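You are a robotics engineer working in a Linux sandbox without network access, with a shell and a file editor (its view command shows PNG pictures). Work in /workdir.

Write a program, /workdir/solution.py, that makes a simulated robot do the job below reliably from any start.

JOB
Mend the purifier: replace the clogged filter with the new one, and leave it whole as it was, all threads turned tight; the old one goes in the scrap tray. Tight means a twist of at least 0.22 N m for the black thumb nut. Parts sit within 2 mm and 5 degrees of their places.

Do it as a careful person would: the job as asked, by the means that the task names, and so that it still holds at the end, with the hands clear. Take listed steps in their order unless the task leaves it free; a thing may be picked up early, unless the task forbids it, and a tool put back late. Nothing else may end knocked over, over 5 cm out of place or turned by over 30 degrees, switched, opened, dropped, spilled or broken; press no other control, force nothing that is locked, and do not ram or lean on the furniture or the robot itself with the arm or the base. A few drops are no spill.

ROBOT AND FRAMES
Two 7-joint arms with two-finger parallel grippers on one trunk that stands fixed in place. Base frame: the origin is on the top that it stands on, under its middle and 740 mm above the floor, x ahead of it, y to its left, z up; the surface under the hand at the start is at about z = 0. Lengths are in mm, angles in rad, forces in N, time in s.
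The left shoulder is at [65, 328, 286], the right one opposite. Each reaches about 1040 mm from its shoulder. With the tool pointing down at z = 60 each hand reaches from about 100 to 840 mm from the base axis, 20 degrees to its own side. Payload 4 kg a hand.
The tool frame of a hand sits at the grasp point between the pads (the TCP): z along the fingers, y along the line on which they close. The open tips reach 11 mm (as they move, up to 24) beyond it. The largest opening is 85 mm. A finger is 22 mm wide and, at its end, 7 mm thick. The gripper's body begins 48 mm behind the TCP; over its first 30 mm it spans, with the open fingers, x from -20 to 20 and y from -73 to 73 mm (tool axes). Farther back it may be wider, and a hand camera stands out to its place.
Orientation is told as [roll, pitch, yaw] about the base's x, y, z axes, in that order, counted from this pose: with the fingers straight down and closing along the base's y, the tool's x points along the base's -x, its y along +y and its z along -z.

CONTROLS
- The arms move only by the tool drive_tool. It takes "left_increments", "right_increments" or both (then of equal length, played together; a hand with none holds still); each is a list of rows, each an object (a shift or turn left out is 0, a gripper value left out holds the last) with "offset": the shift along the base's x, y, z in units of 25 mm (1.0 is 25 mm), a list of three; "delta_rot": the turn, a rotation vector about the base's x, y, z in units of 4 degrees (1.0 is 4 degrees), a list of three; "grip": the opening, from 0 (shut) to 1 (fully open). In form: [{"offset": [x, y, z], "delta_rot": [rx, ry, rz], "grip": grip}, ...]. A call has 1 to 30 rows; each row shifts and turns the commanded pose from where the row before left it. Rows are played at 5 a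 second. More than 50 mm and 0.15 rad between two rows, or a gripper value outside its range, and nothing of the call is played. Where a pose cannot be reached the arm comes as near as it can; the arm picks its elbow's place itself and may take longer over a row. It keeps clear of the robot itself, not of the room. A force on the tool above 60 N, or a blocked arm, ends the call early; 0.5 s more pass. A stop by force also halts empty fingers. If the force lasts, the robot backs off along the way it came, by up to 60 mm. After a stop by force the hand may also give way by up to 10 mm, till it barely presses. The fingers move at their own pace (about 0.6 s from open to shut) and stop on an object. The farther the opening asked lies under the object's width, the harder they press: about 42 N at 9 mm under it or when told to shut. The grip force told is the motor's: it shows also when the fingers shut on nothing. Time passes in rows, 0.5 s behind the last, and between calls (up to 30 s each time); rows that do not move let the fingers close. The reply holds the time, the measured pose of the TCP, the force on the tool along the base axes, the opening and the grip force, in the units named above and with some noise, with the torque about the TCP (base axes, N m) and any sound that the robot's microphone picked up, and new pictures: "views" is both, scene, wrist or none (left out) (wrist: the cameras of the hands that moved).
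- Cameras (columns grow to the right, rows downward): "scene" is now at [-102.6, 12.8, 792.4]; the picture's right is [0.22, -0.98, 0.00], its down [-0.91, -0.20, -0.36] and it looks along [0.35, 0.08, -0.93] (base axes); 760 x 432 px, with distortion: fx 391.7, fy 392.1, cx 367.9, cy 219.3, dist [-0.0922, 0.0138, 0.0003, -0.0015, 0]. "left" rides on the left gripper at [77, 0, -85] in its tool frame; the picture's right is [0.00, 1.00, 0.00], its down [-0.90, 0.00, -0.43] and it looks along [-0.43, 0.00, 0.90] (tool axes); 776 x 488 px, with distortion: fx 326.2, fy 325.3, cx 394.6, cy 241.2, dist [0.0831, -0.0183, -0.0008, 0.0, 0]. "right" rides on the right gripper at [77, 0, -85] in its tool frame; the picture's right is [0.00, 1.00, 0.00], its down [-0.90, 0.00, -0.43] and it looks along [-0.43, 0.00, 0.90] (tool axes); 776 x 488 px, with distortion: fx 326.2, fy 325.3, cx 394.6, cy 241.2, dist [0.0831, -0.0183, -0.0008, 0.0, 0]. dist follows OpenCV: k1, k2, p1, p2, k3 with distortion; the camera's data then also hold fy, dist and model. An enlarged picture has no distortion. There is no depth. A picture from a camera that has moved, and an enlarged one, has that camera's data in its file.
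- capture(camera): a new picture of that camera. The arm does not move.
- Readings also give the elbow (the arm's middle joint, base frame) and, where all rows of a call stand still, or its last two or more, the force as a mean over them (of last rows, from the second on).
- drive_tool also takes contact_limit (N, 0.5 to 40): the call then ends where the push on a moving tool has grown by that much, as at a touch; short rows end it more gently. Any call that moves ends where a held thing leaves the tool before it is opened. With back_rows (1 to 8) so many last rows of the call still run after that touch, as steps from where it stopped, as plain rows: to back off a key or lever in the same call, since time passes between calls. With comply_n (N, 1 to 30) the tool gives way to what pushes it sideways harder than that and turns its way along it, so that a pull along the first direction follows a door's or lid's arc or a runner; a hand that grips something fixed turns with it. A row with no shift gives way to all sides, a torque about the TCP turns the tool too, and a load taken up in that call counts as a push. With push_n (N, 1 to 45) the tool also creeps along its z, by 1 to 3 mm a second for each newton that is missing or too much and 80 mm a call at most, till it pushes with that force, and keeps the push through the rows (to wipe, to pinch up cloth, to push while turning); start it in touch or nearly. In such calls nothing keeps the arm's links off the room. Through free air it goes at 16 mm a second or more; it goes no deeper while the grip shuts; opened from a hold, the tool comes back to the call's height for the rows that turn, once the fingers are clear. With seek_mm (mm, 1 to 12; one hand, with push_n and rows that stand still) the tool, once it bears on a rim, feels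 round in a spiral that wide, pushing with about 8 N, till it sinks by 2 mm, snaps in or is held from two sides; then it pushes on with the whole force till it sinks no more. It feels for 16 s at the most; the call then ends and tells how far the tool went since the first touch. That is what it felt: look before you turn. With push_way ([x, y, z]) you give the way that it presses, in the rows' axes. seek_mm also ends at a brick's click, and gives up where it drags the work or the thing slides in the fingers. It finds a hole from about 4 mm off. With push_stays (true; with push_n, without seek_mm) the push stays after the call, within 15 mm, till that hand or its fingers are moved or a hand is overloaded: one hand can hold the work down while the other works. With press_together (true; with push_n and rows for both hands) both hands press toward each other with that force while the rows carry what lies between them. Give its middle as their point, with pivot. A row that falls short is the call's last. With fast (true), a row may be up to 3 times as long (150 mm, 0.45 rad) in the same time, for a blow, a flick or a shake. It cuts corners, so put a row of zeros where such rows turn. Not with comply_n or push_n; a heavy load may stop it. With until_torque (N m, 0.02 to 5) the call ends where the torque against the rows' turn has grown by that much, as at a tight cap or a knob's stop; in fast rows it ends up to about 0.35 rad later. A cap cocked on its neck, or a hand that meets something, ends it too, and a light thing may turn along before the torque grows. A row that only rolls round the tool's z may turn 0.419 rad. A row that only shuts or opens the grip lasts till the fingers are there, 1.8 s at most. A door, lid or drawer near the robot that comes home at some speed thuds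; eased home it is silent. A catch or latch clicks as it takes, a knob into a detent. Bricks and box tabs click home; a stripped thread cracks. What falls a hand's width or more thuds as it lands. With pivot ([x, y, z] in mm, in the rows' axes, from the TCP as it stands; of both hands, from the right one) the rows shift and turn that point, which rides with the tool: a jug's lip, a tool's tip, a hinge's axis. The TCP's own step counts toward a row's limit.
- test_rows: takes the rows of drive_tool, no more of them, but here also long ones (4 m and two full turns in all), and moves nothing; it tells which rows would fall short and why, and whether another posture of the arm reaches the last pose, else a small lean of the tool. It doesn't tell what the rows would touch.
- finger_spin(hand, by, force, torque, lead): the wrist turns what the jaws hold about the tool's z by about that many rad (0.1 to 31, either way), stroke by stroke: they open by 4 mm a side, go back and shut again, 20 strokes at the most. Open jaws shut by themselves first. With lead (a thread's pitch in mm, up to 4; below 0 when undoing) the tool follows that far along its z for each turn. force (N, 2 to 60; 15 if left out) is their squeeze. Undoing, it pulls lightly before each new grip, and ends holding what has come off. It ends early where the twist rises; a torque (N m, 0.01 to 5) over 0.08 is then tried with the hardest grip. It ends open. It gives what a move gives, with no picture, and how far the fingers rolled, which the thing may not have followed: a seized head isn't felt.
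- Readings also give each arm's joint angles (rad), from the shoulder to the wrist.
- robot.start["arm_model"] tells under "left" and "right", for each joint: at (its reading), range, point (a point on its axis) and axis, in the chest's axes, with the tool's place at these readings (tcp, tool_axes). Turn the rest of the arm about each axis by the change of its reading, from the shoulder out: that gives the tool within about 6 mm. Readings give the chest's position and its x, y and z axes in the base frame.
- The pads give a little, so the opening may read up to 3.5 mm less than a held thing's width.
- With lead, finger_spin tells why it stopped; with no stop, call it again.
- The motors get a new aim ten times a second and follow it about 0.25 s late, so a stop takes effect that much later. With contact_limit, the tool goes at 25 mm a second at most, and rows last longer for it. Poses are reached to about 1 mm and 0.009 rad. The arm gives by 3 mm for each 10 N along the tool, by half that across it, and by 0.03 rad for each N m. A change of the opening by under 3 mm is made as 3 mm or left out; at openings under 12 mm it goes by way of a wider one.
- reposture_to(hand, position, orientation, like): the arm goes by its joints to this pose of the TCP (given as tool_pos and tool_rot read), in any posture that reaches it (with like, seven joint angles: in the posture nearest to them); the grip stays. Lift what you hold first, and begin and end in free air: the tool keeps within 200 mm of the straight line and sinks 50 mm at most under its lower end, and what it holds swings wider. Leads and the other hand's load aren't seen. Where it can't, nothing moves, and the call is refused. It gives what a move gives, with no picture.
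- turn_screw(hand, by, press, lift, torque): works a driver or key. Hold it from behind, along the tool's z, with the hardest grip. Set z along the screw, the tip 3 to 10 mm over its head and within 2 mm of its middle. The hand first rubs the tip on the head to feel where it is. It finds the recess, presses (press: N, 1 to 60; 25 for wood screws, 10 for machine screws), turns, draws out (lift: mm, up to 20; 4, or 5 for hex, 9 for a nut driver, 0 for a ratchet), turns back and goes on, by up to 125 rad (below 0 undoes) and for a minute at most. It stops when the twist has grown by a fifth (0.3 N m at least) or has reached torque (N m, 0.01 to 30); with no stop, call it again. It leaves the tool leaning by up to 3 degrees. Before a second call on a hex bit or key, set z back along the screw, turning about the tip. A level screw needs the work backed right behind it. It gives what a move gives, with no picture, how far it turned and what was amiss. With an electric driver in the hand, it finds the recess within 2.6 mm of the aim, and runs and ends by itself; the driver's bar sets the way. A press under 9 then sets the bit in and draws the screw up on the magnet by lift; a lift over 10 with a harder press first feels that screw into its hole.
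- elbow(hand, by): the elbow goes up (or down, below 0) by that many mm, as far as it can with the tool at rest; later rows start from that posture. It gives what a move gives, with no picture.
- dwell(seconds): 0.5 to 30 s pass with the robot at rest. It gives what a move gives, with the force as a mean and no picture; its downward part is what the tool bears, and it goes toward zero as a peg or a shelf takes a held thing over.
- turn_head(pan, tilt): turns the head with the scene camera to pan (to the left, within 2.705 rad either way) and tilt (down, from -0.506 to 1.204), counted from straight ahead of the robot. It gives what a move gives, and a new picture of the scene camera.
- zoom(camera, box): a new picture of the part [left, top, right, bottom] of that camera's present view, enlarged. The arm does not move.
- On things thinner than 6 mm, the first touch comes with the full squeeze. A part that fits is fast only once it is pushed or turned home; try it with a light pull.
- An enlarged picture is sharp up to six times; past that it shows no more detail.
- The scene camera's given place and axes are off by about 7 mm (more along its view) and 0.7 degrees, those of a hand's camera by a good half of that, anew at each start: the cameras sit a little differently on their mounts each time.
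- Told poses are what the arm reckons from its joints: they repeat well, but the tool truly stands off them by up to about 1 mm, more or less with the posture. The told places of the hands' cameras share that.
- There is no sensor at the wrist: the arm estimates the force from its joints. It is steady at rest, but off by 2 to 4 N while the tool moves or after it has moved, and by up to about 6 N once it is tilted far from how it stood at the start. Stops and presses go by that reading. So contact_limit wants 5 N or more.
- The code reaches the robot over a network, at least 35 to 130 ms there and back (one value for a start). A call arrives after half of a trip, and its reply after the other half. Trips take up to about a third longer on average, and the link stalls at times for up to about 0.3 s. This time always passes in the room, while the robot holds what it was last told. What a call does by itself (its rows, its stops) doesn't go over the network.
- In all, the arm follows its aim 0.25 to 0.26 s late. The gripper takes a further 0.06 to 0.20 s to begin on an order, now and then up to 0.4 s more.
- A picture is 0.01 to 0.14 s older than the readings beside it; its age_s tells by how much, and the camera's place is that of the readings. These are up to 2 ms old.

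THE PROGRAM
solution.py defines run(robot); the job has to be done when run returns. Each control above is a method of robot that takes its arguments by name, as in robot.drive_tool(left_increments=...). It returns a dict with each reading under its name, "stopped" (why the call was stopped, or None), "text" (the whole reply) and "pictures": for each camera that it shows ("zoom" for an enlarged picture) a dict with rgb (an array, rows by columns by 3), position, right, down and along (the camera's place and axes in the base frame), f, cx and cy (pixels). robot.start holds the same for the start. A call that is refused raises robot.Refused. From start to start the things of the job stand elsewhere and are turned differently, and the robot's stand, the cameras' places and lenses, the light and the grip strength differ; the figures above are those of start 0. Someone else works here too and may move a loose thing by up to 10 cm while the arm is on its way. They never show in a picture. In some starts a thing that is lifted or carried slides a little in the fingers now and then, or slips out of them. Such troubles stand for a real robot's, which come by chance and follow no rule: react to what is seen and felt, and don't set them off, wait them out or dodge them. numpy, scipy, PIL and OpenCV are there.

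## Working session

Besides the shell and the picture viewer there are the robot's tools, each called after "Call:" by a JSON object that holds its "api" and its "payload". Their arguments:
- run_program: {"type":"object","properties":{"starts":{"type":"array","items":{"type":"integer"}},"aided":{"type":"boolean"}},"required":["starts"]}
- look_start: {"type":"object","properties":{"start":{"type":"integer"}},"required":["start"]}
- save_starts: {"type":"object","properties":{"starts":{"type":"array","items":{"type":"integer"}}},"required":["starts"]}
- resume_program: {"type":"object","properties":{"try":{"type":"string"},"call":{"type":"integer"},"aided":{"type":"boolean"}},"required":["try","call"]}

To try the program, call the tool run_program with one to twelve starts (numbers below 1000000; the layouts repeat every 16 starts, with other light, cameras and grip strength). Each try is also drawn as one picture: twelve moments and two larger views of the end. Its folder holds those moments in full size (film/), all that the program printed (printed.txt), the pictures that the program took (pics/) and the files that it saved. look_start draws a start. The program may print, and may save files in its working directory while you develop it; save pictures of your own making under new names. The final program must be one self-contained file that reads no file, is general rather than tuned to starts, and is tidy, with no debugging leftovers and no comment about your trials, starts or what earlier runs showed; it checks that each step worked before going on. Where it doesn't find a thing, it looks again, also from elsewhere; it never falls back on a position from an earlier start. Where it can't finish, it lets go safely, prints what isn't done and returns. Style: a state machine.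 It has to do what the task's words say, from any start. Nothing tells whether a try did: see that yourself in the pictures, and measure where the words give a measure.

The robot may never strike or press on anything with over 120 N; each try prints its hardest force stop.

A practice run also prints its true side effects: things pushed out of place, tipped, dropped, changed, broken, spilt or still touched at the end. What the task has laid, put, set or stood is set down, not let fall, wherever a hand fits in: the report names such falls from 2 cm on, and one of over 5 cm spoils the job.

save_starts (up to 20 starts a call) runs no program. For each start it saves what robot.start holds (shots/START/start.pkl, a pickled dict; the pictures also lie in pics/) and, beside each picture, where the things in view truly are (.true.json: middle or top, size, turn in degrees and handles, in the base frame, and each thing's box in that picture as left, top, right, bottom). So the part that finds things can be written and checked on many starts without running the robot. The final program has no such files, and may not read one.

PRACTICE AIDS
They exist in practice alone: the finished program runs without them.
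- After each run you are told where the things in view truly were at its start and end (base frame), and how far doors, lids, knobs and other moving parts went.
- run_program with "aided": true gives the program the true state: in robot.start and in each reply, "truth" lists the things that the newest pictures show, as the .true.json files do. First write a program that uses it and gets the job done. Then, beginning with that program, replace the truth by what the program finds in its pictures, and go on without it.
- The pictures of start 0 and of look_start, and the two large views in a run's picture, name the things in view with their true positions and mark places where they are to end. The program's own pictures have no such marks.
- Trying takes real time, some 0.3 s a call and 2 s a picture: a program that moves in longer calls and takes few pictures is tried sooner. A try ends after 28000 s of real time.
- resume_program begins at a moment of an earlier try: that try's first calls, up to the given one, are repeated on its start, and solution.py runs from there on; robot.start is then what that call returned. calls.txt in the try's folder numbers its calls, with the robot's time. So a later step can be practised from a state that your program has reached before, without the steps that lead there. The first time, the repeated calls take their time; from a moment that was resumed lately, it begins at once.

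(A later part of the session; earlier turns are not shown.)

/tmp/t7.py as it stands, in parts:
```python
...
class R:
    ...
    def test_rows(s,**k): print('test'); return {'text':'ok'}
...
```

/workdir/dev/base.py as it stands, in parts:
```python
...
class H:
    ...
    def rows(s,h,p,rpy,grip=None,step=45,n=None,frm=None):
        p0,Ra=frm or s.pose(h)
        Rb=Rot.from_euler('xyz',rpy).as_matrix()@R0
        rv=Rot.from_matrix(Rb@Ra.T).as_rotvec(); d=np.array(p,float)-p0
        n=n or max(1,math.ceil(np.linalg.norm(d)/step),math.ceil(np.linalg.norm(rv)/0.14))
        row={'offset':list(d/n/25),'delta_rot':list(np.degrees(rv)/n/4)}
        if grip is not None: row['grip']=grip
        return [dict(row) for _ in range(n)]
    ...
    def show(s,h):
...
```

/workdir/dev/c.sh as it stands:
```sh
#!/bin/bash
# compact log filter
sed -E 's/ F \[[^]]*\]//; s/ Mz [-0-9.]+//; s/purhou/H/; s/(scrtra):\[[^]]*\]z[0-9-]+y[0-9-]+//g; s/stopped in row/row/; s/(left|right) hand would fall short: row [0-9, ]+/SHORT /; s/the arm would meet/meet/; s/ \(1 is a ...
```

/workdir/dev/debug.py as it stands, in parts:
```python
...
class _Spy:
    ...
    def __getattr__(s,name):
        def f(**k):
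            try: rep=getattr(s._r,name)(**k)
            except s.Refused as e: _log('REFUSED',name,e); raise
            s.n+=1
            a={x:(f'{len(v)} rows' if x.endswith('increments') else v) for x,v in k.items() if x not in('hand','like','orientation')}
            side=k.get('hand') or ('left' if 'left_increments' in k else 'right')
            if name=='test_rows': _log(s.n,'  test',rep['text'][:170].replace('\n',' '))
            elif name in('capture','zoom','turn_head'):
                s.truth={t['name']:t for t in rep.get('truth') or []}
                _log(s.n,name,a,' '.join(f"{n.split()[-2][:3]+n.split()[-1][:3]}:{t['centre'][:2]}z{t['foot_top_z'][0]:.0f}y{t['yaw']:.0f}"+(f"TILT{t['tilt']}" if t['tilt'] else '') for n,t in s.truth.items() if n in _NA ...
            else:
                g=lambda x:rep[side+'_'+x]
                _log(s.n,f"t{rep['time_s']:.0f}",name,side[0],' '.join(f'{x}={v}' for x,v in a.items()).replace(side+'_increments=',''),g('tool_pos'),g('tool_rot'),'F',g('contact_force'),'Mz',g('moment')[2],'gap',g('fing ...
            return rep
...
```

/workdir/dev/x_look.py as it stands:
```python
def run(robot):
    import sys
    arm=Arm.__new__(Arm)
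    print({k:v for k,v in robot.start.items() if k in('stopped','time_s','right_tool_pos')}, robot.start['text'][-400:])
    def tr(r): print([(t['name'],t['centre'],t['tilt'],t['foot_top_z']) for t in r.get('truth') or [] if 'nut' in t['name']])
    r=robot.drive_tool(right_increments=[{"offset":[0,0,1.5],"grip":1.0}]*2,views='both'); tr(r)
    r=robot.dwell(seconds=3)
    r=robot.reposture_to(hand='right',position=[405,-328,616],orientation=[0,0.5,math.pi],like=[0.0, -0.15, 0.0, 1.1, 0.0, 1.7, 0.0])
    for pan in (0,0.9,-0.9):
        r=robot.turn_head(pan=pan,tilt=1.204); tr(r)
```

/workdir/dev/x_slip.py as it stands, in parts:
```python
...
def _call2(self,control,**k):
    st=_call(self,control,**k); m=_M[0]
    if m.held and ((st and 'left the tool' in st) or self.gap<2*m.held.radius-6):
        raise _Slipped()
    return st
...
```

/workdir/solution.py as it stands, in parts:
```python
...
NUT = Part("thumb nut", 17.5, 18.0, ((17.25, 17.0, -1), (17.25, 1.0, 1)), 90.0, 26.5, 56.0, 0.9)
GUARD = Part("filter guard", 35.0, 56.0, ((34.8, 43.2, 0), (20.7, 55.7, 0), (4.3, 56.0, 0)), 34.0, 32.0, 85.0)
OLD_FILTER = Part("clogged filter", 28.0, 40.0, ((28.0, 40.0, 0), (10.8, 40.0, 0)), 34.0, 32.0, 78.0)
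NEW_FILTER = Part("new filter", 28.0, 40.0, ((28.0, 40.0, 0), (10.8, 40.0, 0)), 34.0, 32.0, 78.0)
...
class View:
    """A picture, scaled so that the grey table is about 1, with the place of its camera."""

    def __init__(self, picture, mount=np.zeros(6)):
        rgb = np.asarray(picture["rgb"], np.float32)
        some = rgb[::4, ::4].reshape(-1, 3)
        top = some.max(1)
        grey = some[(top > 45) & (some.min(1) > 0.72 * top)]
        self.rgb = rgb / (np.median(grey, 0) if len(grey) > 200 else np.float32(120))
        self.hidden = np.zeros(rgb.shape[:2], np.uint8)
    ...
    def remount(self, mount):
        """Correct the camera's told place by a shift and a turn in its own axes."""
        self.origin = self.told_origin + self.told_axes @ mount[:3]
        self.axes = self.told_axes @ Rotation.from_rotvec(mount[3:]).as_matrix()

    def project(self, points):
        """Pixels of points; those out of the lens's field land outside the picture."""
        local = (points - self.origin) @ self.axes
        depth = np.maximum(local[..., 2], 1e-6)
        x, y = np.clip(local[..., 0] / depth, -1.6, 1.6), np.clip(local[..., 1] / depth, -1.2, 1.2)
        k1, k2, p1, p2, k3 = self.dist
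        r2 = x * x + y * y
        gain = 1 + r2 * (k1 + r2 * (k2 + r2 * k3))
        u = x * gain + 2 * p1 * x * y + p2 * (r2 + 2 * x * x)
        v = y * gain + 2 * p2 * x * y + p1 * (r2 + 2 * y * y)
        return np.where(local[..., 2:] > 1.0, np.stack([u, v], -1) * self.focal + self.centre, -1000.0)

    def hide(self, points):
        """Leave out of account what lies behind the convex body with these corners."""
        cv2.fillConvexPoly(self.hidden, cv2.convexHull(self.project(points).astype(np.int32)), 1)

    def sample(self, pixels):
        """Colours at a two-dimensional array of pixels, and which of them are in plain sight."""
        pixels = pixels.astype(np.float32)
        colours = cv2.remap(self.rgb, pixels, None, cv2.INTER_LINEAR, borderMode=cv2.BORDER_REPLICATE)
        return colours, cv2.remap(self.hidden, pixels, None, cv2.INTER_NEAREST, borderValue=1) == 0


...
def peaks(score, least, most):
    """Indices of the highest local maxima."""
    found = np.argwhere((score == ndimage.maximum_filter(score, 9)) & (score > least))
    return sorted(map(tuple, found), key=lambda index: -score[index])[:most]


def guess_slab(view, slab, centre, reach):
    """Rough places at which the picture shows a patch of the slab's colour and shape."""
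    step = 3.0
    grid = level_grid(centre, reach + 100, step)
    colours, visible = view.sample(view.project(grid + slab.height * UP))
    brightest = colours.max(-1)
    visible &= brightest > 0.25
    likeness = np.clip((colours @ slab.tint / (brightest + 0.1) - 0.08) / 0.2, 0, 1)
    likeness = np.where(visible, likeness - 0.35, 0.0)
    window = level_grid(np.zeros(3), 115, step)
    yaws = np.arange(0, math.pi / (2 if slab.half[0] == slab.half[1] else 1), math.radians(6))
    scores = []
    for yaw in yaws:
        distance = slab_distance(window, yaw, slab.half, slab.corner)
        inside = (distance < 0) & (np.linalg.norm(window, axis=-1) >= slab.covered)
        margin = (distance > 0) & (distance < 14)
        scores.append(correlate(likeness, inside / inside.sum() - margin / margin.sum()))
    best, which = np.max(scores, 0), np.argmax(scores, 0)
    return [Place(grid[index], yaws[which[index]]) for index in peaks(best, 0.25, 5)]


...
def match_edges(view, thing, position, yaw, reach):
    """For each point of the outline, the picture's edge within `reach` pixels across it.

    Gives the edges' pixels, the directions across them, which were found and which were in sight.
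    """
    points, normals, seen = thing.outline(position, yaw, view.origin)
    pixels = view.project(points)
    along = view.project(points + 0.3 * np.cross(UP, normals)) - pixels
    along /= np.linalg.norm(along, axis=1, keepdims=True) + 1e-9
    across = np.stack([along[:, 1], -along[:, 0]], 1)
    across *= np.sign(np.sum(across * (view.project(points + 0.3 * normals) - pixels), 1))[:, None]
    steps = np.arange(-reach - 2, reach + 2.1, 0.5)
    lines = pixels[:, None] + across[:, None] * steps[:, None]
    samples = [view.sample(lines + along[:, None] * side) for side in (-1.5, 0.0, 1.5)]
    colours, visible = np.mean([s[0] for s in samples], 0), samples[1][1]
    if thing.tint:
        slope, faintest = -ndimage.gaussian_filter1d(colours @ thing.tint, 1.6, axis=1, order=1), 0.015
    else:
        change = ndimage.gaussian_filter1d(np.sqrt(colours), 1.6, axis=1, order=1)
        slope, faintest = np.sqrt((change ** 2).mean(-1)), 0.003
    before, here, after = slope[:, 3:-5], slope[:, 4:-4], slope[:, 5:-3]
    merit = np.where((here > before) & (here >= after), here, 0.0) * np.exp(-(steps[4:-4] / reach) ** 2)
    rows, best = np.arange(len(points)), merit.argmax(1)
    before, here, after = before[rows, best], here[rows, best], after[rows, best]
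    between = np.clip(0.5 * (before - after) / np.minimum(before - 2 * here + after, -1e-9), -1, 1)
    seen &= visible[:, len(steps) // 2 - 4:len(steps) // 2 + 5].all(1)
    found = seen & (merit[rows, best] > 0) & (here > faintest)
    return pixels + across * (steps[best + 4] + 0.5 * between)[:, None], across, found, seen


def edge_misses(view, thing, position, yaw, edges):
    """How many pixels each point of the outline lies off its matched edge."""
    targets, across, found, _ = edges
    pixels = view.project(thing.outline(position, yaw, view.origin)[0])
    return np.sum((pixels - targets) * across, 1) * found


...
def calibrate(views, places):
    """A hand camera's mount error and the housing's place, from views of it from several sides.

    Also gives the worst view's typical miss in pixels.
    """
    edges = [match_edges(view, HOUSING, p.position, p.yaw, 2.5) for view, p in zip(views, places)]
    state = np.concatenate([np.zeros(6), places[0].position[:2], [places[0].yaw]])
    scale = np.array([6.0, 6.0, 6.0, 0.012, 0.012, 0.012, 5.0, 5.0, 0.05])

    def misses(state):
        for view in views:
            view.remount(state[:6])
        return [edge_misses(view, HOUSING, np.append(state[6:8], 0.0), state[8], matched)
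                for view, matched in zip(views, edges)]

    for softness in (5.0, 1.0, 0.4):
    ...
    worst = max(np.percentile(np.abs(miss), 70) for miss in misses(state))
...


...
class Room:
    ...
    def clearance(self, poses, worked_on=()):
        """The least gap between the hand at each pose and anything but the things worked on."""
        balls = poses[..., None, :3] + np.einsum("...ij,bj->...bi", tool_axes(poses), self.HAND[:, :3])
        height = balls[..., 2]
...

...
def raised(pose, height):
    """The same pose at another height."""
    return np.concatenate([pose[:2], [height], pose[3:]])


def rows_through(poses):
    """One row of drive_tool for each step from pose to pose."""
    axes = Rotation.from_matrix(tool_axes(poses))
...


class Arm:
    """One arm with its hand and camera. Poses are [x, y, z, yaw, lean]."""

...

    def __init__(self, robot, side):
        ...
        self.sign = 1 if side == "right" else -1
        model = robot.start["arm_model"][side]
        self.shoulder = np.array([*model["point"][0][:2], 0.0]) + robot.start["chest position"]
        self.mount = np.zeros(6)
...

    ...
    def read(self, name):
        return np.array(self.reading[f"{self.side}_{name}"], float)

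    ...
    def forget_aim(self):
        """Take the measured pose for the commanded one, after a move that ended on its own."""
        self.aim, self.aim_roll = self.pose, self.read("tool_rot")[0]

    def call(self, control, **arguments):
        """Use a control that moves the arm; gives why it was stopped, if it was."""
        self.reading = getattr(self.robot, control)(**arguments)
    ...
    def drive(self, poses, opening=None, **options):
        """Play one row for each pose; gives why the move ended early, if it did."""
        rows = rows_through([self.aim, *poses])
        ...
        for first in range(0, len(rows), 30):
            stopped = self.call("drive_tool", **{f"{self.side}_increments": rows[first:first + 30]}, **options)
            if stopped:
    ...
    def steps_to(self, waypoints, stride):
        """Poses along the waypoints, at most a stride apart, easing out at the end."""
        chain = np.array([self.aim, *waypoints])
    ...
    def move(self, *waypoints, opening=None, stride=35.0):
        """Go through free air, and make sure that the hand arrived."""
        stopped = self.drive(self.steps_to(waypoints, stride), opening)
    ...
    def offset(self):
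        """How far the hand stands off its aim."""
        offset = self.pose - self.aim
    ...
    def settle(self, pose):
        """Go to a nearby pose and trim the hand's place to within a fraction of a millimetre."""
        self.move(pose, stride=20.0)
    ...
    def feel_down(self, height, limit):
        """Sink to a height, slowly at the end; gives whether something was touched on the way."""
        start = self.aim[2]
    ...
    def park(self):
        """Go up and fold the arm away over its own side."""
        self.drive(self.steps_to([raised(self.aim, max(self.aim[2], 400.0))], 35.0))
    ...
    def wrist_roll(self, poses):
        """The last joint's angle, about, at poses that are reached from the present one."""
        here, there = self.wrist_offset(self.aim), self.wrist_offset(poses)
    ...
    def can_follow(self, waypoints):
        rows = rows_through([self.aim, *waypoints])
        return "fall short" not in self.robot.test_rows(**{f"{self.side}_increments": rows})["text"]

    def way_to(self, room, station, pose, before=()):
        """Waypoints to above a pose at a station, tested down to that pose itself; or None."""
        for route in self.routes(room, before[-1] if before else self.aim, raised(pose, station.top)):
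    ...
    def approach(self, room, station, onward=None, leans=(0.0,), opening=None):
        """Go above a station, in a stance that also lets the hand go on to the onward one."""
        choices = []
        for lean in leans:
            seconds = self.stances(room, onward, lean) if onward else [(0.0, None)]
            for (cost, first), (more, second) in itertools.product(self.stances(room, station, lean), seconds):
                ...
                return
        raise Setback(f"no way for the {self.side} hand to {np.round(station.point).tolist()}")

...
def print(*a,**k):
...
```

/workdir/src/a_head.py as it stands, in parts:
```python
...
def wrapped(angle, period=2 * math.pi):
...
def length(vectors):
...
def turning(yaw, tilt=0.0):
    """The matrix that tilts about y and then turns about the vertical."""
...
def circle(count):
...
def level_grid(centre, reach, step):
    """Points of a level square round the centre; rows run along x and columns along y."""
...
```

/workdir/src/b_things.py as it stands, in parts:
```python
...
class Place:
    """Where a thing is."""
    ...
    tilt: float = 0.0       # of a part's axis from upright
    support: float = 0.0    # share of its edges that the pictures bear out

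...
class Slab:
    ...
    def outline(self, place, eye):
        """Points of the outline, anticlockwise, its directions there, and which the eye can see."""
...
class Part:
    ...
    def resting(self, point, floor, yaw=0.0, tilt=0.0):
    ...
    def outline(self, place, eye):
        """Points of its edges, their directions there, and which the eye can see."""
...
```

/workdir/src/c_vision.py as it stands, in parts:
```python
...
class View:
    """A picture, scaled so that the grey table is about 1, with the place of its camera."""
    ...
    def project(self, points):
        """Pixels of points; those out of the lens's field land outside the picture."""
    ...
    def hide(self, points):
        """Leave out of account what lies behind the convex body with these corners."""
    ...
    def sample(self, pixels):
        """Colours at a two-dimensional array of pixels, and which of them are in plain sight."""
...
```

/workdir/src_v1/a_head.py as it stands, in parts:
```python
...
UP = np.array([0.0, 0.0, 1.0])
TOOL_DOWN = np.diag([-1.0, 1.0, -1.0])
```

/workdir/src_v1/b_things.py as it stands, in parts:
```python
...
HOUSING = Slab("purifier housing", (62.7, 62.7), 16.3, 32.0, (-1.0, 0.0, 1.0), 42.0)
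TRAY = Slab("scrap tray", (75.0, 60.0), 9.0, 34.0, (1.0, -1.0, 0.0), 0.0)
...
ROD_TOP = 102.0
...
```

```bash
cd /workdir && cat > src/d_room.py <<'EOF'


# ---------------------------------------------------------------- the room

def tool_axes(poses):
    """Tool axes of poses, each given as [x, y, z, yaw, lean about the closing axis]."""
    poses = np.asarray(poses)
    matrices = Rotation.from_euler("yz", poses.reshape(-1, 5)[:, [4, 3]]).as_matrix()
    return (matrices @ TOOL_DOWN).reshape(*poses.shape[:-1], 3, 3)


def finger_reach(gap):
    """How far the fingertips stand beyond the grasp point."""
    return 25.0 - gap ** 2 / 640


def hand_balls(gap):
    """Balls that cover the hand, its camera and the wrist: x, y, z in the tool's axes, and radius."""
    half, tip = gap / 2, finger_reach(gap)
    finger = np.array([[6, half + 3, tip - 5, 5], [-6, half + 3, tip - 5, 5], [0, half + 7, tip - 22, 11],
                       [0, half + 11, -25, 15], [0, 0.4 * half + 38, -60, 20]])
    body = [[78, 0, -95, 30], [0, 0, -90, 44], [0, 0, -140, 46], [0, 0, -195, 48], [0, 0, -250, 48],
            [0, 0, -310, 52]]
    return np.vstack([finger, finger * [1, -1, 1, 1], body])


class Room:
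    """Where the table is bare, and what the hand has to keep clear of."""

    STEP = 4.0
    REACH = 520.0
    CENTRE = np.array([150.0, 0.0, 0.0])
    CLUTTER_FOOT, CLUTTER_SLOPE, CLUTTER_TOP = 50.0, 3.5, 280.0

    def __init__(self, view, places, shoulders):
        """Map the table from a view of the scene; `places` tells where the job's things are."""
        self.places = places
        self.posts = [(np.zeros(3), 46.0, 230.0), (230 * UP, 40.0, 900.0)]    # foot, radius, top
        self.posts += [(shoulder * FLAT, 48.0, 330.0) for shoulder in shoulders]
        self.grid = level_grid(self.CENTRE, self.REACH, self.STEP)
        for thing, place in places.items():
            rim = (thing.outline(place, view.origin)[0] - place.position) * FLAT * 1.2 + place.position * FLAT
            view.hide(np.vstack([rim, rim + (thing.top(place) + 8) * UP]))
        view.hide(places[HOUSING].position + 110 * UP + 30 * circle(12))
        pixels = view.project(self.grid)
        known = cv2.remap(view.hidden, pixels.astype(np.float32), None, cv2.INTER_NEAREST) > 0
        for foot, radius, _ in self.posts:
            if foot[2] == 0:
                view.hide(np.vstack([foot + (radius + 12) * circle(12) + z * UP for z in (0, 330)]))
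        visible = view.sample(pixels)[1]
        samples = [view.sample(view.project(self.grid + offset))[0] for offset in 1.4 * circle(4)]
        colours = cv2.GaussianBlur(np.mean(samples, 0), (0, 0), 0.7)
        light = colours.mean(-1)
        change = np.hypot(*np.gradient(np.log(light + 0.05), self.STEP))
        plain = visible & (change < 0.011) & (np.ptp(colours, axis=-1) < 0.18 * light)
        labels, _ = ndimage.label(ndimage.binary_opening(plain, iterations=2))
        beside = labels[ndimage.binary_dilation(known, iterations=4) & (labels > 0)]
        counts = np.bincount(beside, minlength=1)
        table = np.isin(labels, np.flatnonzero(counts > 0.15 * counts.max())) & (labels > 0)
        level = np.median(light[table]) if table.any() else 1.0
        bare = self.opened(self.closed(table | known, 10), 10)
        tall = self.opened(self.closed(visible & ~bare & (light > 0.6 * level), 30), 30) & ~bare
        self.bare_depth = self.depth(bare) - self.depth(~bare)
        self.clutter_distance = self.depth(~tall) - self.depth(tall)

    def depth(self, mask):
        """How far each cell lies inside the mask."""
        return ndimage.distance_transform_edt(mask) * self.STEP

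    def opened(self, mask, radius):
        return self.depth(self.depth(mask) <= radius) <= radius

    def closed(self, mask, radius):
        return ~self.opened(~mask, radius)

    def at(self, field, points):
        cells = (points[..., :2] - self.grid[0, 0, :2]) / self.STEP
        return ndimage.map_coordinates(field, np.moveaxis(cells, -1, 0), order=1, mode="nearest")

    def clearance(self, poses, gap, worked_on=()):
        """The least distance between the hand at each pose and anything but the parts worked on."""
        hand = hand_balls(gap)
        balls = poses[..., None, :3] + np.einsum("...ij,bj->...bi", tool_axes(poses), hand[:, :3])
        height = balls[..., 2]
        over_slope = np.maximum(height - self.CLUTTER_FOOT, 0) / self.CLUTTER_SLOPE
        gaps = [np.maximum(self.at(self.clutter_distance, balls) + over_slope, height - self.CLUTTER_TOP)]
        for foot, radius, top in self.posts:
            aside = length((balls - foot) * FLAT) - radius
            gaps.append(np.maximum(aside, np.maximum(height - top, foot[2] - height)))
        blocks = [(thing.distance(place, balls), thing.top(place), thing is TRAY)
                  for thing, place in self.places.items() if thing not in worked_on]
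        blocks.append((length((balls - self.places[HOUSING].position) * FLAT) - ROD_RADIUS, ROD_TOP, False))
        for aside, top, hollow in blocks:
            aside = np.abs(aside + 2) - 2 if hollow else aside
            gaps.append(np.hypot(np.maximum(aside, 0), np.maximum(height - top, 0)))
        gaps.append(np.where(hand[:, 3] >= 20, height, np.inf))
        return (np.min(gaps, 0) - hand[:, 3]).min(-1)

    def parking_spots(self, part, shoulder):
        """Bare spots for a part: first those that are roomy, handy for an arm and near the purifier."""
        points = self.grid[::3, ::3].reshape(-1, 3)
        free = [self.at(self.bare_depth, points) - 10, self.at(self.clutter_distance, points) - 35]
        free += [length(points - foot) - radius - 30 for foot, radius, _ in self.posts]
        apart = {thing: thing.distance(place, points) for thing, place in self.places.items() if thing is not part}
        free = np.min(free + list(apart.values()), 0) - part.radius
        way = length(points - self.places[HOUSING].position)
        merit = np.minimum(free, 50) - 0.12 * way
        merit -= 0.5 * np.maximum(np.abs(length(points - shoulder * FLAT) - 460) - 170, 0)
        for thing, distance in apart.items():
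            if isinstance(thing, Part):
                merit -= 0.5 * np.maximum(80 + part.radius - distance, 0)
        merit[(free < 12) | (way > 380)] = -np.inf
        while merit.max() > -np.inf:
            spot = points[merit.argmax()]
            yield spot
            merit[length(points - spot) < 45] = -np.inf
EOF
cat > src/e_arm.py <<'EOF'


# ---------------------------------------------------------------- moving

class Setback(Exception):
    """A step did not work; the state machine recovers and takes it up again."""


class NoWay(Setback):
    """This arm cannot get there."""


@dataclass
class Station:
    """A point on the tool's axis, between the pads, that the hand is to come down on."""
    point: np.ndarray
    gap: float = 85.0       # of the fingers there
    depth: float = 0.0      # how far the point lies beyond the grasp point
    worked_on: tuple = ()   # parts that the hand is meant to come close to
    roll: float = None      # the last joint's angle there, if it matters

    def poses(self, yaws, lean):
        poses = np.array([[*self.point, yaw, lean] for yaw in yaws])
        poses[:, :3] -= self.depth * tool_axes(poses)[..., 2]
        return poses


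@dataclass
class Load:
    """A part in the fingers."""
    part: Part
    axis: np.ndarray        # the part's, in the tool's axes
    along: float            # from the part's middle along its axis to the point between the pads
    lean: float             # of the hand, for setting it down

    @property
    def depth(self):
        return pad_depth(self.part)

    def place(self, pose):
        """Where the part is when the hand is at this pose, unless it has slid."""
        axes = tool_axes(pose)
        axis = axes @ self.axis
        return Place(pose[:3] + self.depth * axes[:, 2] - self.along * axis,
                     math.atan2(axis[1], axis[0]), math.acos(np.clip(axis[2], -1, 1)))


def pad_depth(part):
    """How far beyond the grasp point the middle of the pads' ends lies, when they hold that part."""
    return finger_reach(2 * part.radius) - 11.0


def raised(pose, height):
    """The same pose at another height."""
    return np.concatenate([pose[:2], [height], pose[3:]])


def rows_through(poses):
    """One row of drive_tool for each step from pose to pose."""
    axes = Rotation.from_matrix(tool_axes(poses))
    turns = np.degrees((axes[1:] * axes[:-1].inv()).as_rotvec()) / 4
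    shifts = np.diff(np.asarray(poses)[:, :3], axis=0) / 25
    return [{"offset": shift.tolist(), "delta_rot": turn.tolist()} for shift, turn in zip(shifts, turns)]


class Arm:
    """One arm with its hand and camera. Poses are [x, y, z, yaw, lean]."""

    TRAVEL = 165.0          # the grasp point's height between places, at which a part clears the rod
    WRIST = 310.0           # from the grasp point back to the wrist
    FULL_OPENING = 85.0

    def __init__(self, robot, side):
        self.robot, self.side = robot, side
        self.sign = 1 if side == "right" else -1
        model = robot.start["arm_model"][side]
        self.shoulder = np.array([*model["point"][0][:2], 0.0]) + robot.start["chest position"]
        self.mount = np.zeros(6)
        self.calibrated = False
        self.load = None
        self.reading = robot.start
        self.forget_aim()

    # what the arm tells

    def read(self, name):
        return np.array(self.reading[f"{self.side}_{name}"], float)

    @property
    def gap(self):
        return float(self.read("finger_gap"))

    @property
    def pose(self):
        _, pitch, yaw = self.read("tool_rot")
        return np.append(self.read("tool_pos"), [yaw, pitch])

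    def forget_aim(self):
        """Take the measured pose for the commanded one, after a move that ended on its own."""
        self.aim, self.aim_roll = self.pose, self.read("tool_rot")[0]

    def spans(self, part):
        return abs(self.gap - 2 * part.radius + 0.7) < 3.5

    def call(self, control, **arguments):
        """Use a control that moves the arm; gives why it was stopped, if it was."""
        self.reading = getattr(self.robot, control)(**arguments)
        stopped = self.reading["stopped"]
        if self.load and (not self.spans(self.load.part) or "left the tool" in (stopped or "")):
            part, self.load = self.load.part, None
            self.forget_aim()
            raise Setback(f"the {part.name} has slipped out of the fingers")
        return stopped

    def look(self):
        """A view from the hand's camera, with the fingers and their load left out."""
        view = View(self.robot.capture(camera=self.side)["pictures"][self.side], self.mount)
        axes, half, tip = tool_axes(self.pose), self.gap / 2, finger_reach(self.gap)
        for side in (-1, 1):
            corners = [[x, side * y, z] for x in (-14, 14)
                       for y, z in ((half - 2, tip), (half + 10, tip), (half - 2, -40), (half + 45, -40))]
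            view.hide(self.pose[:3] + np.array(corners) @ axes.T)
        if self.load:
            part, place = self.load.part, self.load.place(self.pose)
            ends = [(part.radius + 2) * circle(16) + end * (part.height / 2 + 3) * UP for end in (-1, 1)]
            view.hide(place.position + np.vstack(ends) @ place.axes.T)
        return view

    # plain moves

    def drive(self, poses, opening=None, **options):
        """Play one row for each pose; gives why the move ended early, if it did."""
        rows = rows_through([self.aim, *poses])
        level = -math.degrees(self.aim_roll) / 4 * turning(self.aim[3], self.aim[4])[:, 0]
        rows[0]["delta_rot"] = (rows[0]["delta_rot"] + level).tolist()
        if opening is not None:
            rows[0]["grip"] = min(opening / self.FULL_OPENING, 1.0)
        for first in range(0, len(rows), 30):
            stopped = self.call("drive_tool", **{f"{self.side}_increments": rows[first:first + 30]}, **options)
            if stopped:
                self.forget_aim()
                return stopped
        self.aim, self.aim_roll = np.array(poses[-1], float), 0.0
        return None

    def steps_to(self, waypoints, stride):
        """Poses along the waypoints, at most a stride apart, easing out at the end."""
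        chain = np.array([self.aim, *waypoints])
        legs = np.diff(chain, axis=0)
        lengths = np.maximum(length(legs[:, :3]) / stride, length(legs[:, 3:]) / 0.125) + 1e-6
        marks = np.append(0.0, np.cumsum(lengths))
        whole = math.ceil(marks[-1])
        stops = np.linspace(0, marks[-1], whole + 1)[1:]
        if whole > 1:
            stops = np.insert(stops, -1, marks[-1] * (1 - 0.3 / whole))
        return np.stack([np.interp(stops, marks, column) for column in chain.T], 1)

    def move(self, *waypoints, opening=None, stride=28.0):
        """Go through free air, and make sure that the hand arrived."""
        stopped = self.drive(self.steps_to(waypoints, stride), opening)
        if stopped or length(self.offset()[:3]) > 6 or length(self.offset()[3:]) > 0.08:
            self.forget_aim()
            raise Setback(f"the {self.side} hand did not arrive ({stopped or 'it fell short'})")

    def offset(self):
        """How far the hand stands off its aim."""
        offset = self.pose - self.aim
        offset[3] = wrapped(offset[3])
        return offset

    def settle(self, pose):
        """Go to a nearby pose and trim the hand's place to within a fraction of a millimetre."""
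        self.move(pose, stride=20.0)
        for _ in range(3):
            if length(self.offset()[:2]) < 0.5 and abs(self.offset()[2]) < 0.8:
                break
            self.aim[:3] += 0.6 * self.offset()[:3]
            self.move(pose)

    def rise(self, height=TRAVEL):
        if self.aim[2] < height - 1:
            self.move(raised(self.aim, height), stride=25.0)

    def feel_down(self, height, limit):
        """Sink to a height, slowly at the end; gives whether something was touched on the way."""
        start = self.aim[2]
        slow = max(min(start - height, 18.0), 0.1)
        heights = np.concatenate([np.arange(start, height + slow, -5.0)[1:],
                                  np.linspace(height + slow, height, math.ceil(slow / 2.5) + 1)])
        return bool(self.drive([raised(self.aim, z) for z in heights], contact_limit=limit))

    def grip(self, opening):
        self.drive([self.aim], opening)

    def park(self):
        """Go up and fold the arm away over its own side."""
        self.drive(self.steps_to([raised(self.aim, max(self.aim[2], 400.0))], 35.0))
        self.call("reposture_to", hand=self.side, position=(self.shoulder + [340, 0, 330]).tolist(),
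                  orientation=[0.0, 0.5, math.pi], like=[0.0, -0.15, 0.0, 1.1, 0.0, 1.7, 0.0])
        self.forget_aim()
        self.grip(20.0)

    # planning

    def wrist_offset(self, poses):
        return poses[..., :3] - self.WRIST * tool_axes(poses)[..., 2] - self.shoulder

    def wrist_roll(self, poses):
        """The last joint's angle, about, at poses that are reached from the present one."""
        here, there = self.wrist_offset(self.aim), self.wrist_offset(poses)
        swing = np.arctan2(there[..., 1], there[..., 0]) - math.atan2(here[1], here[0])
        return self.read("joint angles")[6] + self.sign * (poses[..., 3] - self.aim[3] - swing)

    def clearance(self, room, poses, gap, worked_on=()):
        """The hand's clearance in the room and from the other arm, which stands upright on its shoulder."""
        hand = hand_balls(gap)
        balls = poses[..., None, :3] + np.einsum("...ij,bj->...bi", tool_axes(poses), hand[:, :3])
        other = length((balls - self.shoulder * [1, -1, 1]) * FLAT) - hand[:, 3] - 52
        return np.minimum(room.clearance(poses, gap, worked_on), other.min(-1))

    def stances(self, room, station, yaw, lean):
        """Poses at a station as (cost, pose), leaving out those that cannot work. Without a yaw, any will do."""
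        if yaw is None:
            yaws = self.aim[3] + np.arange(-28, 29) * math.radians(15)
        else:
            yaws = self.aim[3] + wrapped(yaw - self.aim[3]) + np.array([-2, 0, 2]) * math.pi
        poses = station.poses(yaws, lean)
        rise = np.maximum(self.TRAVEL - poses[0, 2], 0)
        shaft = np.array([poses + [0, 0, share * rise, 0, 0] for share in (0.0, 0.2, 0.5, 1.0)])
        free = self.clearance(room, shaft, station.gap, station.worked_on).min(0)
        stretch = length(self.wrist_offset(shaft))
        roll = self.wrist_roll(poses)
        cost = (np.maximum(30 - free, 0) / 8 + np.maximum(8 - free, 0) + np.maximum(285 - stretch.min(0), 0) / 12
                + 2 * np.maximum(np.abs(roll) - 2, 0) + 4 * abs(lean) + 3 * lean ** 2)
        if station.roll is not None:
            cost += 3 * np.abs(roll - station.roll)
        usable = (free > 0) & (stretch.min(0) > 246) & (stretch.max(0) < 710) & (np.abs(roll) < 3.0)
        return list(zip(cost[usable], poses[usable]))

    def routes(self, room, start, goal, gap):
        """Lists of waypoints that lead to a pose through clear air: a few that differ, the best first."""
        share = np.linspace(0, 1, 6)[1:, None]
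        points = level_grid(np.array([250.0, 0.0, 0.0]), 270, 90.0).reshape(-1, 3)
        vias = [(start + goal) / 2]
        for point, lift, turn in itertools.product(points, (0.0, 120.0), (0.0, 0.5, 1.0)):
            vias.append([*point[:2], vias[0][2] + lift, *(start + turn * (goal - start))[3:]])
        vias = np.array(vias)
        paths = np.concatenate([start + share * (vias - start)[:, None],
                                vias[:, None] + share * (goal - vias)[:, None]], 1)
        free = self.clearance(room, paths[:, :-1], gap)
        stretch = length(self.wrist_offset(paths))
        cost = (length((vias - start)[:, :3]) + length((goal - vias)[:, :3])) / 100
        cost += (np.maximum(45 - free, 0) ** 2).sum(1) / 400 + np.maximum(290 - stretch, 0).sum(1) / 30
        cost[(free.min(1) < 0) | (stretch.min(1) < 246) | (stretch.max(1) > 710)] = np.inf
        for _ in range(3):
            best = cost.argmin()
            if cost[best] < np.inf:
                yield list(paths[best])
            cost[length((vias - vias[best])[:, :3]) < 100] = np.inf

    def can_follow(self, waypoints):
        rows = rows_through([self.aim, *waypoints])
        for first in range(0, len(rows), len(rows)):
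            return "fall short" not in self.robot.test_rows(**{f"{self.side}_increments": rows})["text"]

    def way_to(self, room, station, pose, before=()):
        """Waypoints to above a pose at a station, tested down to that pose itself; or None."""
        above = raised(pose, max(pose[2], self.TRAVEL))
        for route in self.routes(room, before[-1] if before else self.aim, above, station.gap):
            if self.can_follow([*before, *route, pose]):
                return route
        return None

    def approach(self, room, station, grasps=((None, 0.0, 0.0),), onward=None):
        """Go above a station, in a stance that also lets the hand go on to the onward one.

        Each grasp gives a yaw (or None), a lean, and the lean for later; gives that of the one chosen.
        """
        choices = []
        for yaw, lean, later in grasps:
            seconds = self.stances(room, onward, None, later) if onward else [(6 * later ** 2, None)]
            for (cost, first), (more, second) in itertools.product(self.stances(room, station, yaw, lean), seconds):
                turn = abs(first[3] - self.aim[3]) + (abs(second[3] - first[3]) if onward else 0)
                choices.append((cost + more + 0.25 * turn, first, second, later))
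        failed, ways = [], {}
        for _, first, second, later in sorted(choices, key=lambda choice: choice[0]):
            if any(pose is not None and length((pose - bad)[3:] * [1, 3]) < 0.3 and length((pose - bad)[:3]) < 20
                   for bad in failed for pose in (first, second)):
                continue
            if len(failed) > 30:
                break
            if tuple(first) not in ways:
                ways[tuple(first)] = self.way_to(room, station, first)
            way = ways[tuple(first)]
            if way is None:
                failed.append(first)
            elif onward and not self.way_to(room, onward, second, [*way, first, way[-1]]):
                failed.append(second)
            else:
                self.move(*way, opening=None if self.load else station.gap)
                return later
        raise NoWay(f"no way for the {self.side} hand to {np.round(station.point).tolist()}")
EOF
python - <<'EOF'
p='/workdir/src/e_arm.py'; s=open(p).read()
s=s.replace("""        for first in range(0, len(rows), len(rows)):
            return "fall short" not in""","""        return "fall short" not in""")
open(p,'w').write(s)
EOF
grep -h "test " runs/023_start*/log.txt | grep -v "every row" | sed -E 's/^[0-9]+ +test //; s/[0-9.]+/N/g' | cut -c1-150 | sort | uniq -c | sort -rn | head
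```

```text
     13 left hand would fall short: row N, N, N, N, N (row N: the arm would meet the other arm; short by N mm and N rad; another posture of the arm reaches th
      6 right hand would fall short: row N, N, N, N, N, N, N (row N: the arm would meet the other arm; short by N mm and N rad; another posture of the arm rea
      6 right hand would fall short: row N, N, N (row N: the arm would meet the other arm; short by N mm and N rad; another posture of the arm reaches the las
      6 left hand would fall short: row N, N, N, N (row N: the arm would meet the other arm; short by N mm and N rad; another posture of the arm reaches the l
      5 right hand would fall short: row N, N, N, N, N, N (row N: the arm would meet the other arm; short by N mm and N rad; another posture of the arm reache
      4 right hand would fall short: row N, N, N, N, N (row N: the arm would meet the other arm; short by N mm and N rad; another posture of the arm reaches t
      4 right hand would fall short: row N, N (row N: the arm would meet the other arm; short by N mm and N rad; another posture of the arm reaches the last p
      3 right hand would fall short: row N, N, N, N (row N: the arm would meet the other arm; short by N mm and N rad; another posture of the arm reaches the 
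      2 left hand would fall short: row N, N, N, N, N, N (row N: the arm would meet the other arm; short by N mm and N rad; another posture of the arm reaches
      1 right hand would fall short: row N, N, N, N, N (row N: the arm would meet the other arm; short by N mm and N rad; no clear posture reaches the last po
```

```bash
cd /workdir && cat > src/c_vision.py <<'EOF'


# ---------------------------------------------------------------- seeing

class View:
    """A picture, scaled so that the grey table is about 1, with the place of its camera."""

    def __init__(self, picture, mount=np.zeros(6)):
        rgb = np.asarray(picture["rgb"], np.float32)
        some = rgb[::4, ::4].reshape(-1, 3)
        top = some.max(1)
        grey = some[(top > 45) & (some.min(1) > 0.72 * top)]
        self.rgb = rgb / (np.median(grey, 0) if len(grey) > 200 else np.float32(120))
        self.hidden = np.zeros(rgb.shape[:2], np.uint8)
        self.told_origin = np.asarray(picture["position"], float)
        self.told_axes = np.column_stack([picture[k] for k in ("right", "down", "along")])
        self.focal = np.array([picture["f"], picture.get("fy", picture["f"])])
        self.centre = np.array([picture["cx"], picture["cy"]])
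        self.dist = np.asarray(picture.get("dist", np.zeros(5)), float)
        self.grains = {}
        self.remount(mount)

    def remount(self, mount):
        """Correct the camera's told place by a shift and a turn in its own axes."""
        self.origin = self.told_origin + self.told_axes @ mount[:3]
        self.axes = self.told_axes @ Rotation.from_rotvec(mount[3:]).as_matrix()

    def project(self, points):
        """Pixels of points; those out of the lens's field land outside the picture."""
        local = (points - self.origin) @ self.axes
        depth = np.maximum(local[..., 2], 1e-6)
        x, y = np.clip(local[..., 0] / depth, -1.6, 1.6), np.clip(local[..., 1] / depth, -1.2, 1.2)
        k1, k2, p1, p2, k3 = self.dist
        r2 = x * x + y * y
        gain = 1 + r2 * (k1 + r2 * (k2 + r2 * k3))
        u = x * gain + 2 * p1 * x * y + p2 * (r2 + 2 * x * x)
        v = y * gain + 2 * p2 * x * y + p1 * (r2 + 2 * y * y)
        return np.where(local[..., 2:] > 1.0, np.stack([u, v], -1) * self.focal + self.centre, -1000.0)

    def scale(self, point):
        """Pixels per millimetre at a point."""
        return self.focal[0] / length(point - self.origin)

    def hide(self, points):
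        """Leave out of account what lies behind the convex body with these corners."""
        cv2.fillConvexPoly(self.hidden, cv2.convexHull(self.project(points).astype(np.int32)), 1)

    def sample(self, pixels, image=None):
        """Colours at a two-dimensional array of pixels, and which of them are in plain sight."""
        pixels = pixels.astype(np.float32)
        image = self.rgb if image is None else image
        values = cv2.remap(image, pixels, None, cv2.INTER_LINEAR, borderMode=cv2.BORDER_REPLICATE)
        return values, cv2.remap(self.hidden, pixels, None, cv2.INTER_NEAREST, borderValue=1) == 0

    def agreement(self, pixels, across, blur):
        """From -1 to 1: whether clear edges near the pixels lie square to the directions `across`."""
        if blur not in self.grains:
            soft = cv2.GaussianBlur(np.sqrt(self.rgb), (0, 0), 0.8)
            down, right = np.gradient(soft, axis=(0, 1))
            products = np.dstack([(a * b).mean(-1) for a, b in ((right, right), (down, down), (right, down))])
            xx, yy, xy = np.moveaxis(cv2.GaussianBlur(products, (0, 0), blur), -1, 0)
            self.grains[blur] = np.dstack([xx - yy, 2 * xy]) / (xx + yy + FAINT_EDGE ** 2)[..., None]
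        grain, visible = self.sample(pixels, self.grains[blur])
        x, y = across.T
        return grain[..., 0] * (x * x - y * y) + grain[..., 1] * 2 * x * y, visible


FAINT_EDGE = 0.005      # change per pixel of the root of the brightness


def traced(view, thing, place):
    """A thing's outline: its points, their pixels, the directions out across it there, and which show."""
    points, directions, seen = thing.outline(place, view.origin)
    pixels = view.project(points)
    along = view.project(points + 0.3 * directions) - pixels
    along /= length(along)[:, None] + 1e-9
    return points, pixels, np.stack([-along[:, 1], along[:, 0]], 1), seen


def correlate(image, kernel):
    return cv2.filter2D(image.astype(np.float32), -1, kernel.astype(np.float32),
                        borderType=cv2.BORDER_CONSTANT)


def peaks(score, least, most):
    """Indices of the highest local maxima."""
    found = np.argwhere((score == ndimage.maximum_filter(score, 9)) & (score > least))
    return sorted(map(tuple, found), key=lambda index: -score[index])[:most]


def guess_slab(view, slab, centre, reach):
    """Rough places at which the picture shows a patch of the slab's colour and shape."""
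    step = 3.0
    grid = level_grid(centre * FLAT, reach + 100, step)
    colours, visible = view.sample(view.project(grid + slab.rim * UP))
    brightest = colours.max(-1)
    visible &= brightest > 0.15
    likeness = np.clip((colours @ slab.tint / (brightest + 0.1) - 0.08) / 0.2, 0, 1)
    likeness = np.where(visible, likeness - 0.35, 0.0)
    window = level_grid(np.zeros(3), 115, step)
    yaws = np.arange(0, math.pi / (2 if slab.half[0] == slab.half[1] else 1), math.radians(6))
    scores = []
    for yaw in yaws:
        distance = slab.distance(Place(np.zeros(3), yaw), window)
        inside = (distance < 0) & (length(window) >= slab.covered)
        margin = (distance > 0) & (distance < 14)
        scores.append(correlate(likeness, inside / inside.sum() - margin / margin.sum()))
    best, which = np.max(scores, 0), np.argmax(scores, 0)
    return [Place(grid[index], yaws[which[index]]) for index in peaks(best, 0.2, 5)]


def guess_part(view, part, centre, reach, attitudes, floor):
    """Rough places at which the picture shows the part's edges.

    `attitudes` are the pairs of yaw and tilt to try; `floor` gives the height of what lies under points.
    """
    step, tile = 2.0, min(reach, 40.0)
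    guesses = []
    for middle in level_grid(centre * FLAT, reach - tile, 2 * tile).reshape(-1, 3):
        grid = level_grid(middle, tile, step)
        grid[..., 2] = floor(grid)
        if not view.sample(view.project(grid))[1].any():
            continue
        blur = max(1.0, round(step * view.scale(middle)) / 2)
        for yaw, tilt in attitudes:
            place = part.resting(middle, floor(middle), yaw, tilt)
            points, _, across, seen = traced(view, part, place)
            middles = grid + part.rise(tilt) * UP
            pixels = view.project(middles.reshape(-1, 1, 3) + (points - place.position)[seen][::2])
            agreement, visible = view.agreement(pixels, across[seen][::2], blur)
            score = (agreement * visible).sum(1) / np.maximum(visible.sum(1), 0.6 * visible.shape[1])
            score = score.reshape(grid.shape[:2])
            guesses += [Place(middles[index], yaw, tilt, score[index]) for index in peaks(score, 0.2, 2)]
    best = []
    for guess in sorted(guesses, key=lambda place: -place.support):
        if len(best) < 8 and all(length(guess.position - other.position) > 6 or guess.axis @ other.axis < 0.9
                                 for other in best):
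            best.append(guess)
    return best


def match_edges(view, thing, place, reach):
    """For each point of the outline, the picture's edge within `reach` pixels across it.

    Gives the edges' pixels, the directions across them, which were found and which were in sight.
    """
    _, pixels, across, seen = traced(view, thing, place)
    along = across[:, ::-1] * [1, -1]
    steps = np.arange(-reach - 2, reach + 2.1, 0.5)
    lines = pixels[:, None] + across[:, None] * steps[:, None]
    samples = [view.sample(lines + along[:, None] * side) for side in (-1.5, 0.0, 1.5)]
    colours, visible = np.mean([s[0] for s in samples], 0), samples[1][1]
    if thing.tint:
        slope, faintest = -ndimage.gaussian_filter1d(colours @ thing.tint, 1.6, axis=1, order=1), 0.015
    else:
        change = ndimage.gaussian_filter1d(np.sqrt(colours), 1.6, axis=1, order=1)
        slope, faintest = np.sqrt((change ** 2).mean(-1)), 0.003
    before, here, after = slope[:, 3:-5], slope[:, 4:-4], slope[:, 5:-3]
    merit = np.where((here > before) & (here >= after), here, 0.0) * np.exp(-(steps[4:-4] / reach) ** 2)
    rows, best = np.arange(len(pixels)), merit.argmax(1)
    before, here, after = before[rows, best], here[rows, best], after[rows, best]
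    between = np.clip(0.5 * (before - after) / np.minimum(before - 2 * here + after, -1e-9), -1, 1)
    edges = pixels + across * (steps[best + 4] + 0.5 * between)[:, None]
    seen &= visible[:, len(steps) // 2 - 4:len(steps) // 2 + 5].all(1)
    found = seen & (merit[rows, best] > 0) & (here > faintest)
    found &= view.agreement(edges[None], across, 1.0)[0][0] > 0.3
    return edges, across, found, seen


def edge_misses(view, thing, place, matched):
    """How many pixels each point of the outline lies off its matched edge."""
    edges, across, found, _ = matched
    return np.sum((view.project(thing.outline(place, view.origin)[0]) - edges) * across, 1) * found


def fit(views, thing, start, doubt):
    """The place near `start` at which the thing's outline lies best on the pictures' edges.

    `doubt` tells how far x, y, z, yaw and tilt may be off.
    """
    def place(state):
        return Place(state[:3], *state[3:])

    def misses(state):
        return [edge_misses(view, thing, place(state), found) for view, found in zip(views, matched)]

    state = origin = np.append(start.position, [start.yaw, start.tilt])
    slack = max(1.0, *(thing.roughness * view.scale(start.position) for view in views))
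    for reach in np.array([6.0, 4.0, 2.5]) + 2 * (slack - 1):
        matched = [match_edges(view, thing, place(state), reach) for view in views]
        state = least_squares(lambda s: np.concatenate([*misses(s), (s - origin) / doubt]), state,
                              x_scale=doubt, loss="cauchy", f_scale=max(0.5, reach / 4), max_nfev=12).x
    matched = [match_edges(view, thing, place(state), reach) for view in views]
    support = min(np.sum(found & (np.abs(miss) < slack)) / max(seen.sum(), 30)
                  for (_, _, found, seen), miss in zip(matched, misses(state)))
    return Place(state[:3], *state[3:], support)


def calibrate(views, places):
    """A hand camera's mount error and the housing's place, from views of it from several sides.

    Also gives the worst view's typical miss in pixels.
    """
    matched = [match_edges(view, HOUSING, place, 2.5) for view, place in zip(views, places)]
    state = np.concatenate([np.zeros(6), places[0].position[:2], [places[0].yaw]])
    scale = np.array([6.0, 6.0, 6.0, 0.012, 0.012, 0.012, 5.0, 5.0, 0.05])

    def housing(state):
        return Place(np.append(state[6:8], 0.0), state[8])

    def misses(state):
        for view in views:
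            view.remount(state[:6])
        return [edge_misses(view, HOUSING, housing(state), found) for view, found in zip(views, matched)]

    for softness in (5.0, 1.0, 0.4):
        state = least_squares(lambda s: np.concatenate([*misses(s), s[:6] / scale[:6]]), state,
                              x_scale=scale, loss="cauchy", f_scale=softness, max_nfev=30).x
    return state[:6], housing(state), max(np.percentile(np.abs(miss), 70) for miss in misses(state))
EOF
mv src/f_task.py src_v1/f_task_b.py
cat > dev/x_shapes.py <<'EOF'

import pickle
def run(robot):
    # truth-guided: turn each part over in quarter turns and photograph it
    arms=[Arm(robot,s) for s in('left','right')]; arm=arms[1]; D=[]
    N={HOUSING:'blue purifier housing',TRAY:'scrap tray',NUT:'black thumb nut',GUARD:'steel filter guard',OLD_FILTER:'clogged filter',NEW_FILTER:'new filter'}
    for a in arms: a.park()
    r=robot.turn_head(pan=0.0,tilt=1.204); T={t['name']:t for t in r['truth']}
    places={}
    for th,n in N.items():
        if n in T:
            t=T[n]; places[th]=Place(np.array(t['centre'])*(FLAT if th.tint else 1),math.radians(t['yaw']),0.0)
    room=Room(View(r['pictures']['scene']),places,[a.shoulder for a in arms])
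    def shots(part):
        for roll,h,l in ((-1.5,150.,0.0),(1.0,90.,0.0),(0.0,90.,-0.5)):
            try: arm.approach(room,Station(places[part].position*FLAT+h*UP,roll=roll),[(None,l,l)])
            except Setback as e: print(e); continue
            arm.move(raised(arm.aim,h+10))
            c=robot.capture(camera='right'); t=[t for t in c['truth'] if t['name']==N[part]]
            D.append(dict(part=part.name,cam=c['pictures']['right']['position'],truth=t and t[0],place=(places[part].position,places[part].yaw,places[part].tilt),pose=arm.pose,gap=arm.gap))
            px=View(c['pictures']['right']).project(places[part].position)
            if l: robot.zoom(camera='right',box=[int(px[0]-100),int(px[1]-80),int(px[0]+100),int(px[1]+80)])
            arm.rise()
        print(part.name,np.round(places[part].position),round(math.degrees(places[part].yaw)),round(math.degrees(places[part].tilt)),t and (t[0]['centre'],t[0]['yaw'],t[0]['tilt']))
        if t: places[part].position=np.array(t[0]['centre'])
    def quarter(part,down):
        p=places[part]; lying=abs(p.tilt-math.pi/2)<0.3
        d=(math.pi/2 if (down or not lying) else -math.pi/2)
        leans=np.arange(-6,7)*0.16
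        ways=[(1,p.yaw),(-1,p.yaw+math.pi)] if lying else [(1,None),(-1,None)]
        grasps=[(y,l,l+w*d) for w,y in ways for l in leans if abs(l+w*d)<1.0]
        along=(max(part.bite,18.0)-part.height/2)*(-1 if (p.tilt>2.3 or (lying and down)) else 1)
        st=Station(p.position+along*p.axis,part.opening,pad_depth(part),(part,))
        later=arm.approach(room,st,grasps)
        pose=st.poses([arm.aim[3]],arm.aim[4])[0]
        arm.settle(pose+[0,0,part.top(p)+22-st.point[2],0,0])
        print('touch',arm.feel_down(pose[2],10.0),np.round(arm.aim[3:],2),round(later,2))
        arm.grip(0.0); arm.load=Load(part,p.axis@tool_axes(arm.pose),along,later); del places[part]
        arm.rise()
        axis=tool_axes([0,0,0,0,later])@arm.load.axis; tilt=math.acos(np.clip(axis[2],-1,1))
        for spot in room.parking_spots(part,arm.shoulder):
            st=Station(spot+(part.rise(tilt)+along*axis[2])*UP,part.opening,pad_depth(part))
            try: arm.approach(room,st,[(None,later,later)]); break
            except NoWay as e: print(e)
        z=st.poses([0],later)[0,2]
        arm.move(raised(arm.aim,z+30)); print('down',arm.feel_down(z-8,7.0),round(arm.pose[2]-z,1))
        places[part]=arm.load.place(arm.pose); arm.load=None; arm.grip(part.opening); arm.rise()
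    try:
        for part,seq in ((NUT,(1,1,1,0)),(GUARD,(1,1,1,0)),(NEW_FILTER,(1,0))):
            shots(part)
            for down in seq: quarter(part,down); shots(part)
    finally: pickle.dump(D,open('shapes.pkl','wb'))
EOF
cat src/[a-y]_*.py dev/x_shapes.py > solution.py; grep -n -B3 "===== scrap_old" runs/023_start4/log.txt | dev/c.sh 150; sed -n 60,72p runs/023_start4/calls.txt
```

```text
80-61 t301 drv r 7 rows [293.7, -215.5, 165] [0.001, 0.002, -0.963] gap 84.7 0.1 q [-0.1, 0.2, -0.7, 2.3, 0.1, 0.8, 1.6]  
81-62 capture  H:[226, 103]z0y-87 newfil:[87, 199]z0y-90 filgua:[295, -216]z0y-86 thunut:[223, 241]z0y163 clofil:[226, 103]z34y-87 
82-   FIND filter guard [294.9, -216.2, 0] yaw 0 sup 0.88 err [-0.1, -0.2, 0] 0.2s
83:===== scrap_old_filter
60 299.3 s drive_tool
61 301.3 s drive_tool
62 301.5 s capture
63 301.9 s test_rows
64 302.0 s test_rows
65 304.9 s drive_tool
66 305.0 s capture
67 306.6 s drive_tool
68 306.8 s capture
69 307.7 s drive_tool
70 308.6 s drive_tool
71 309.4 s drive_tool
72 310.2 s drive_tool
```

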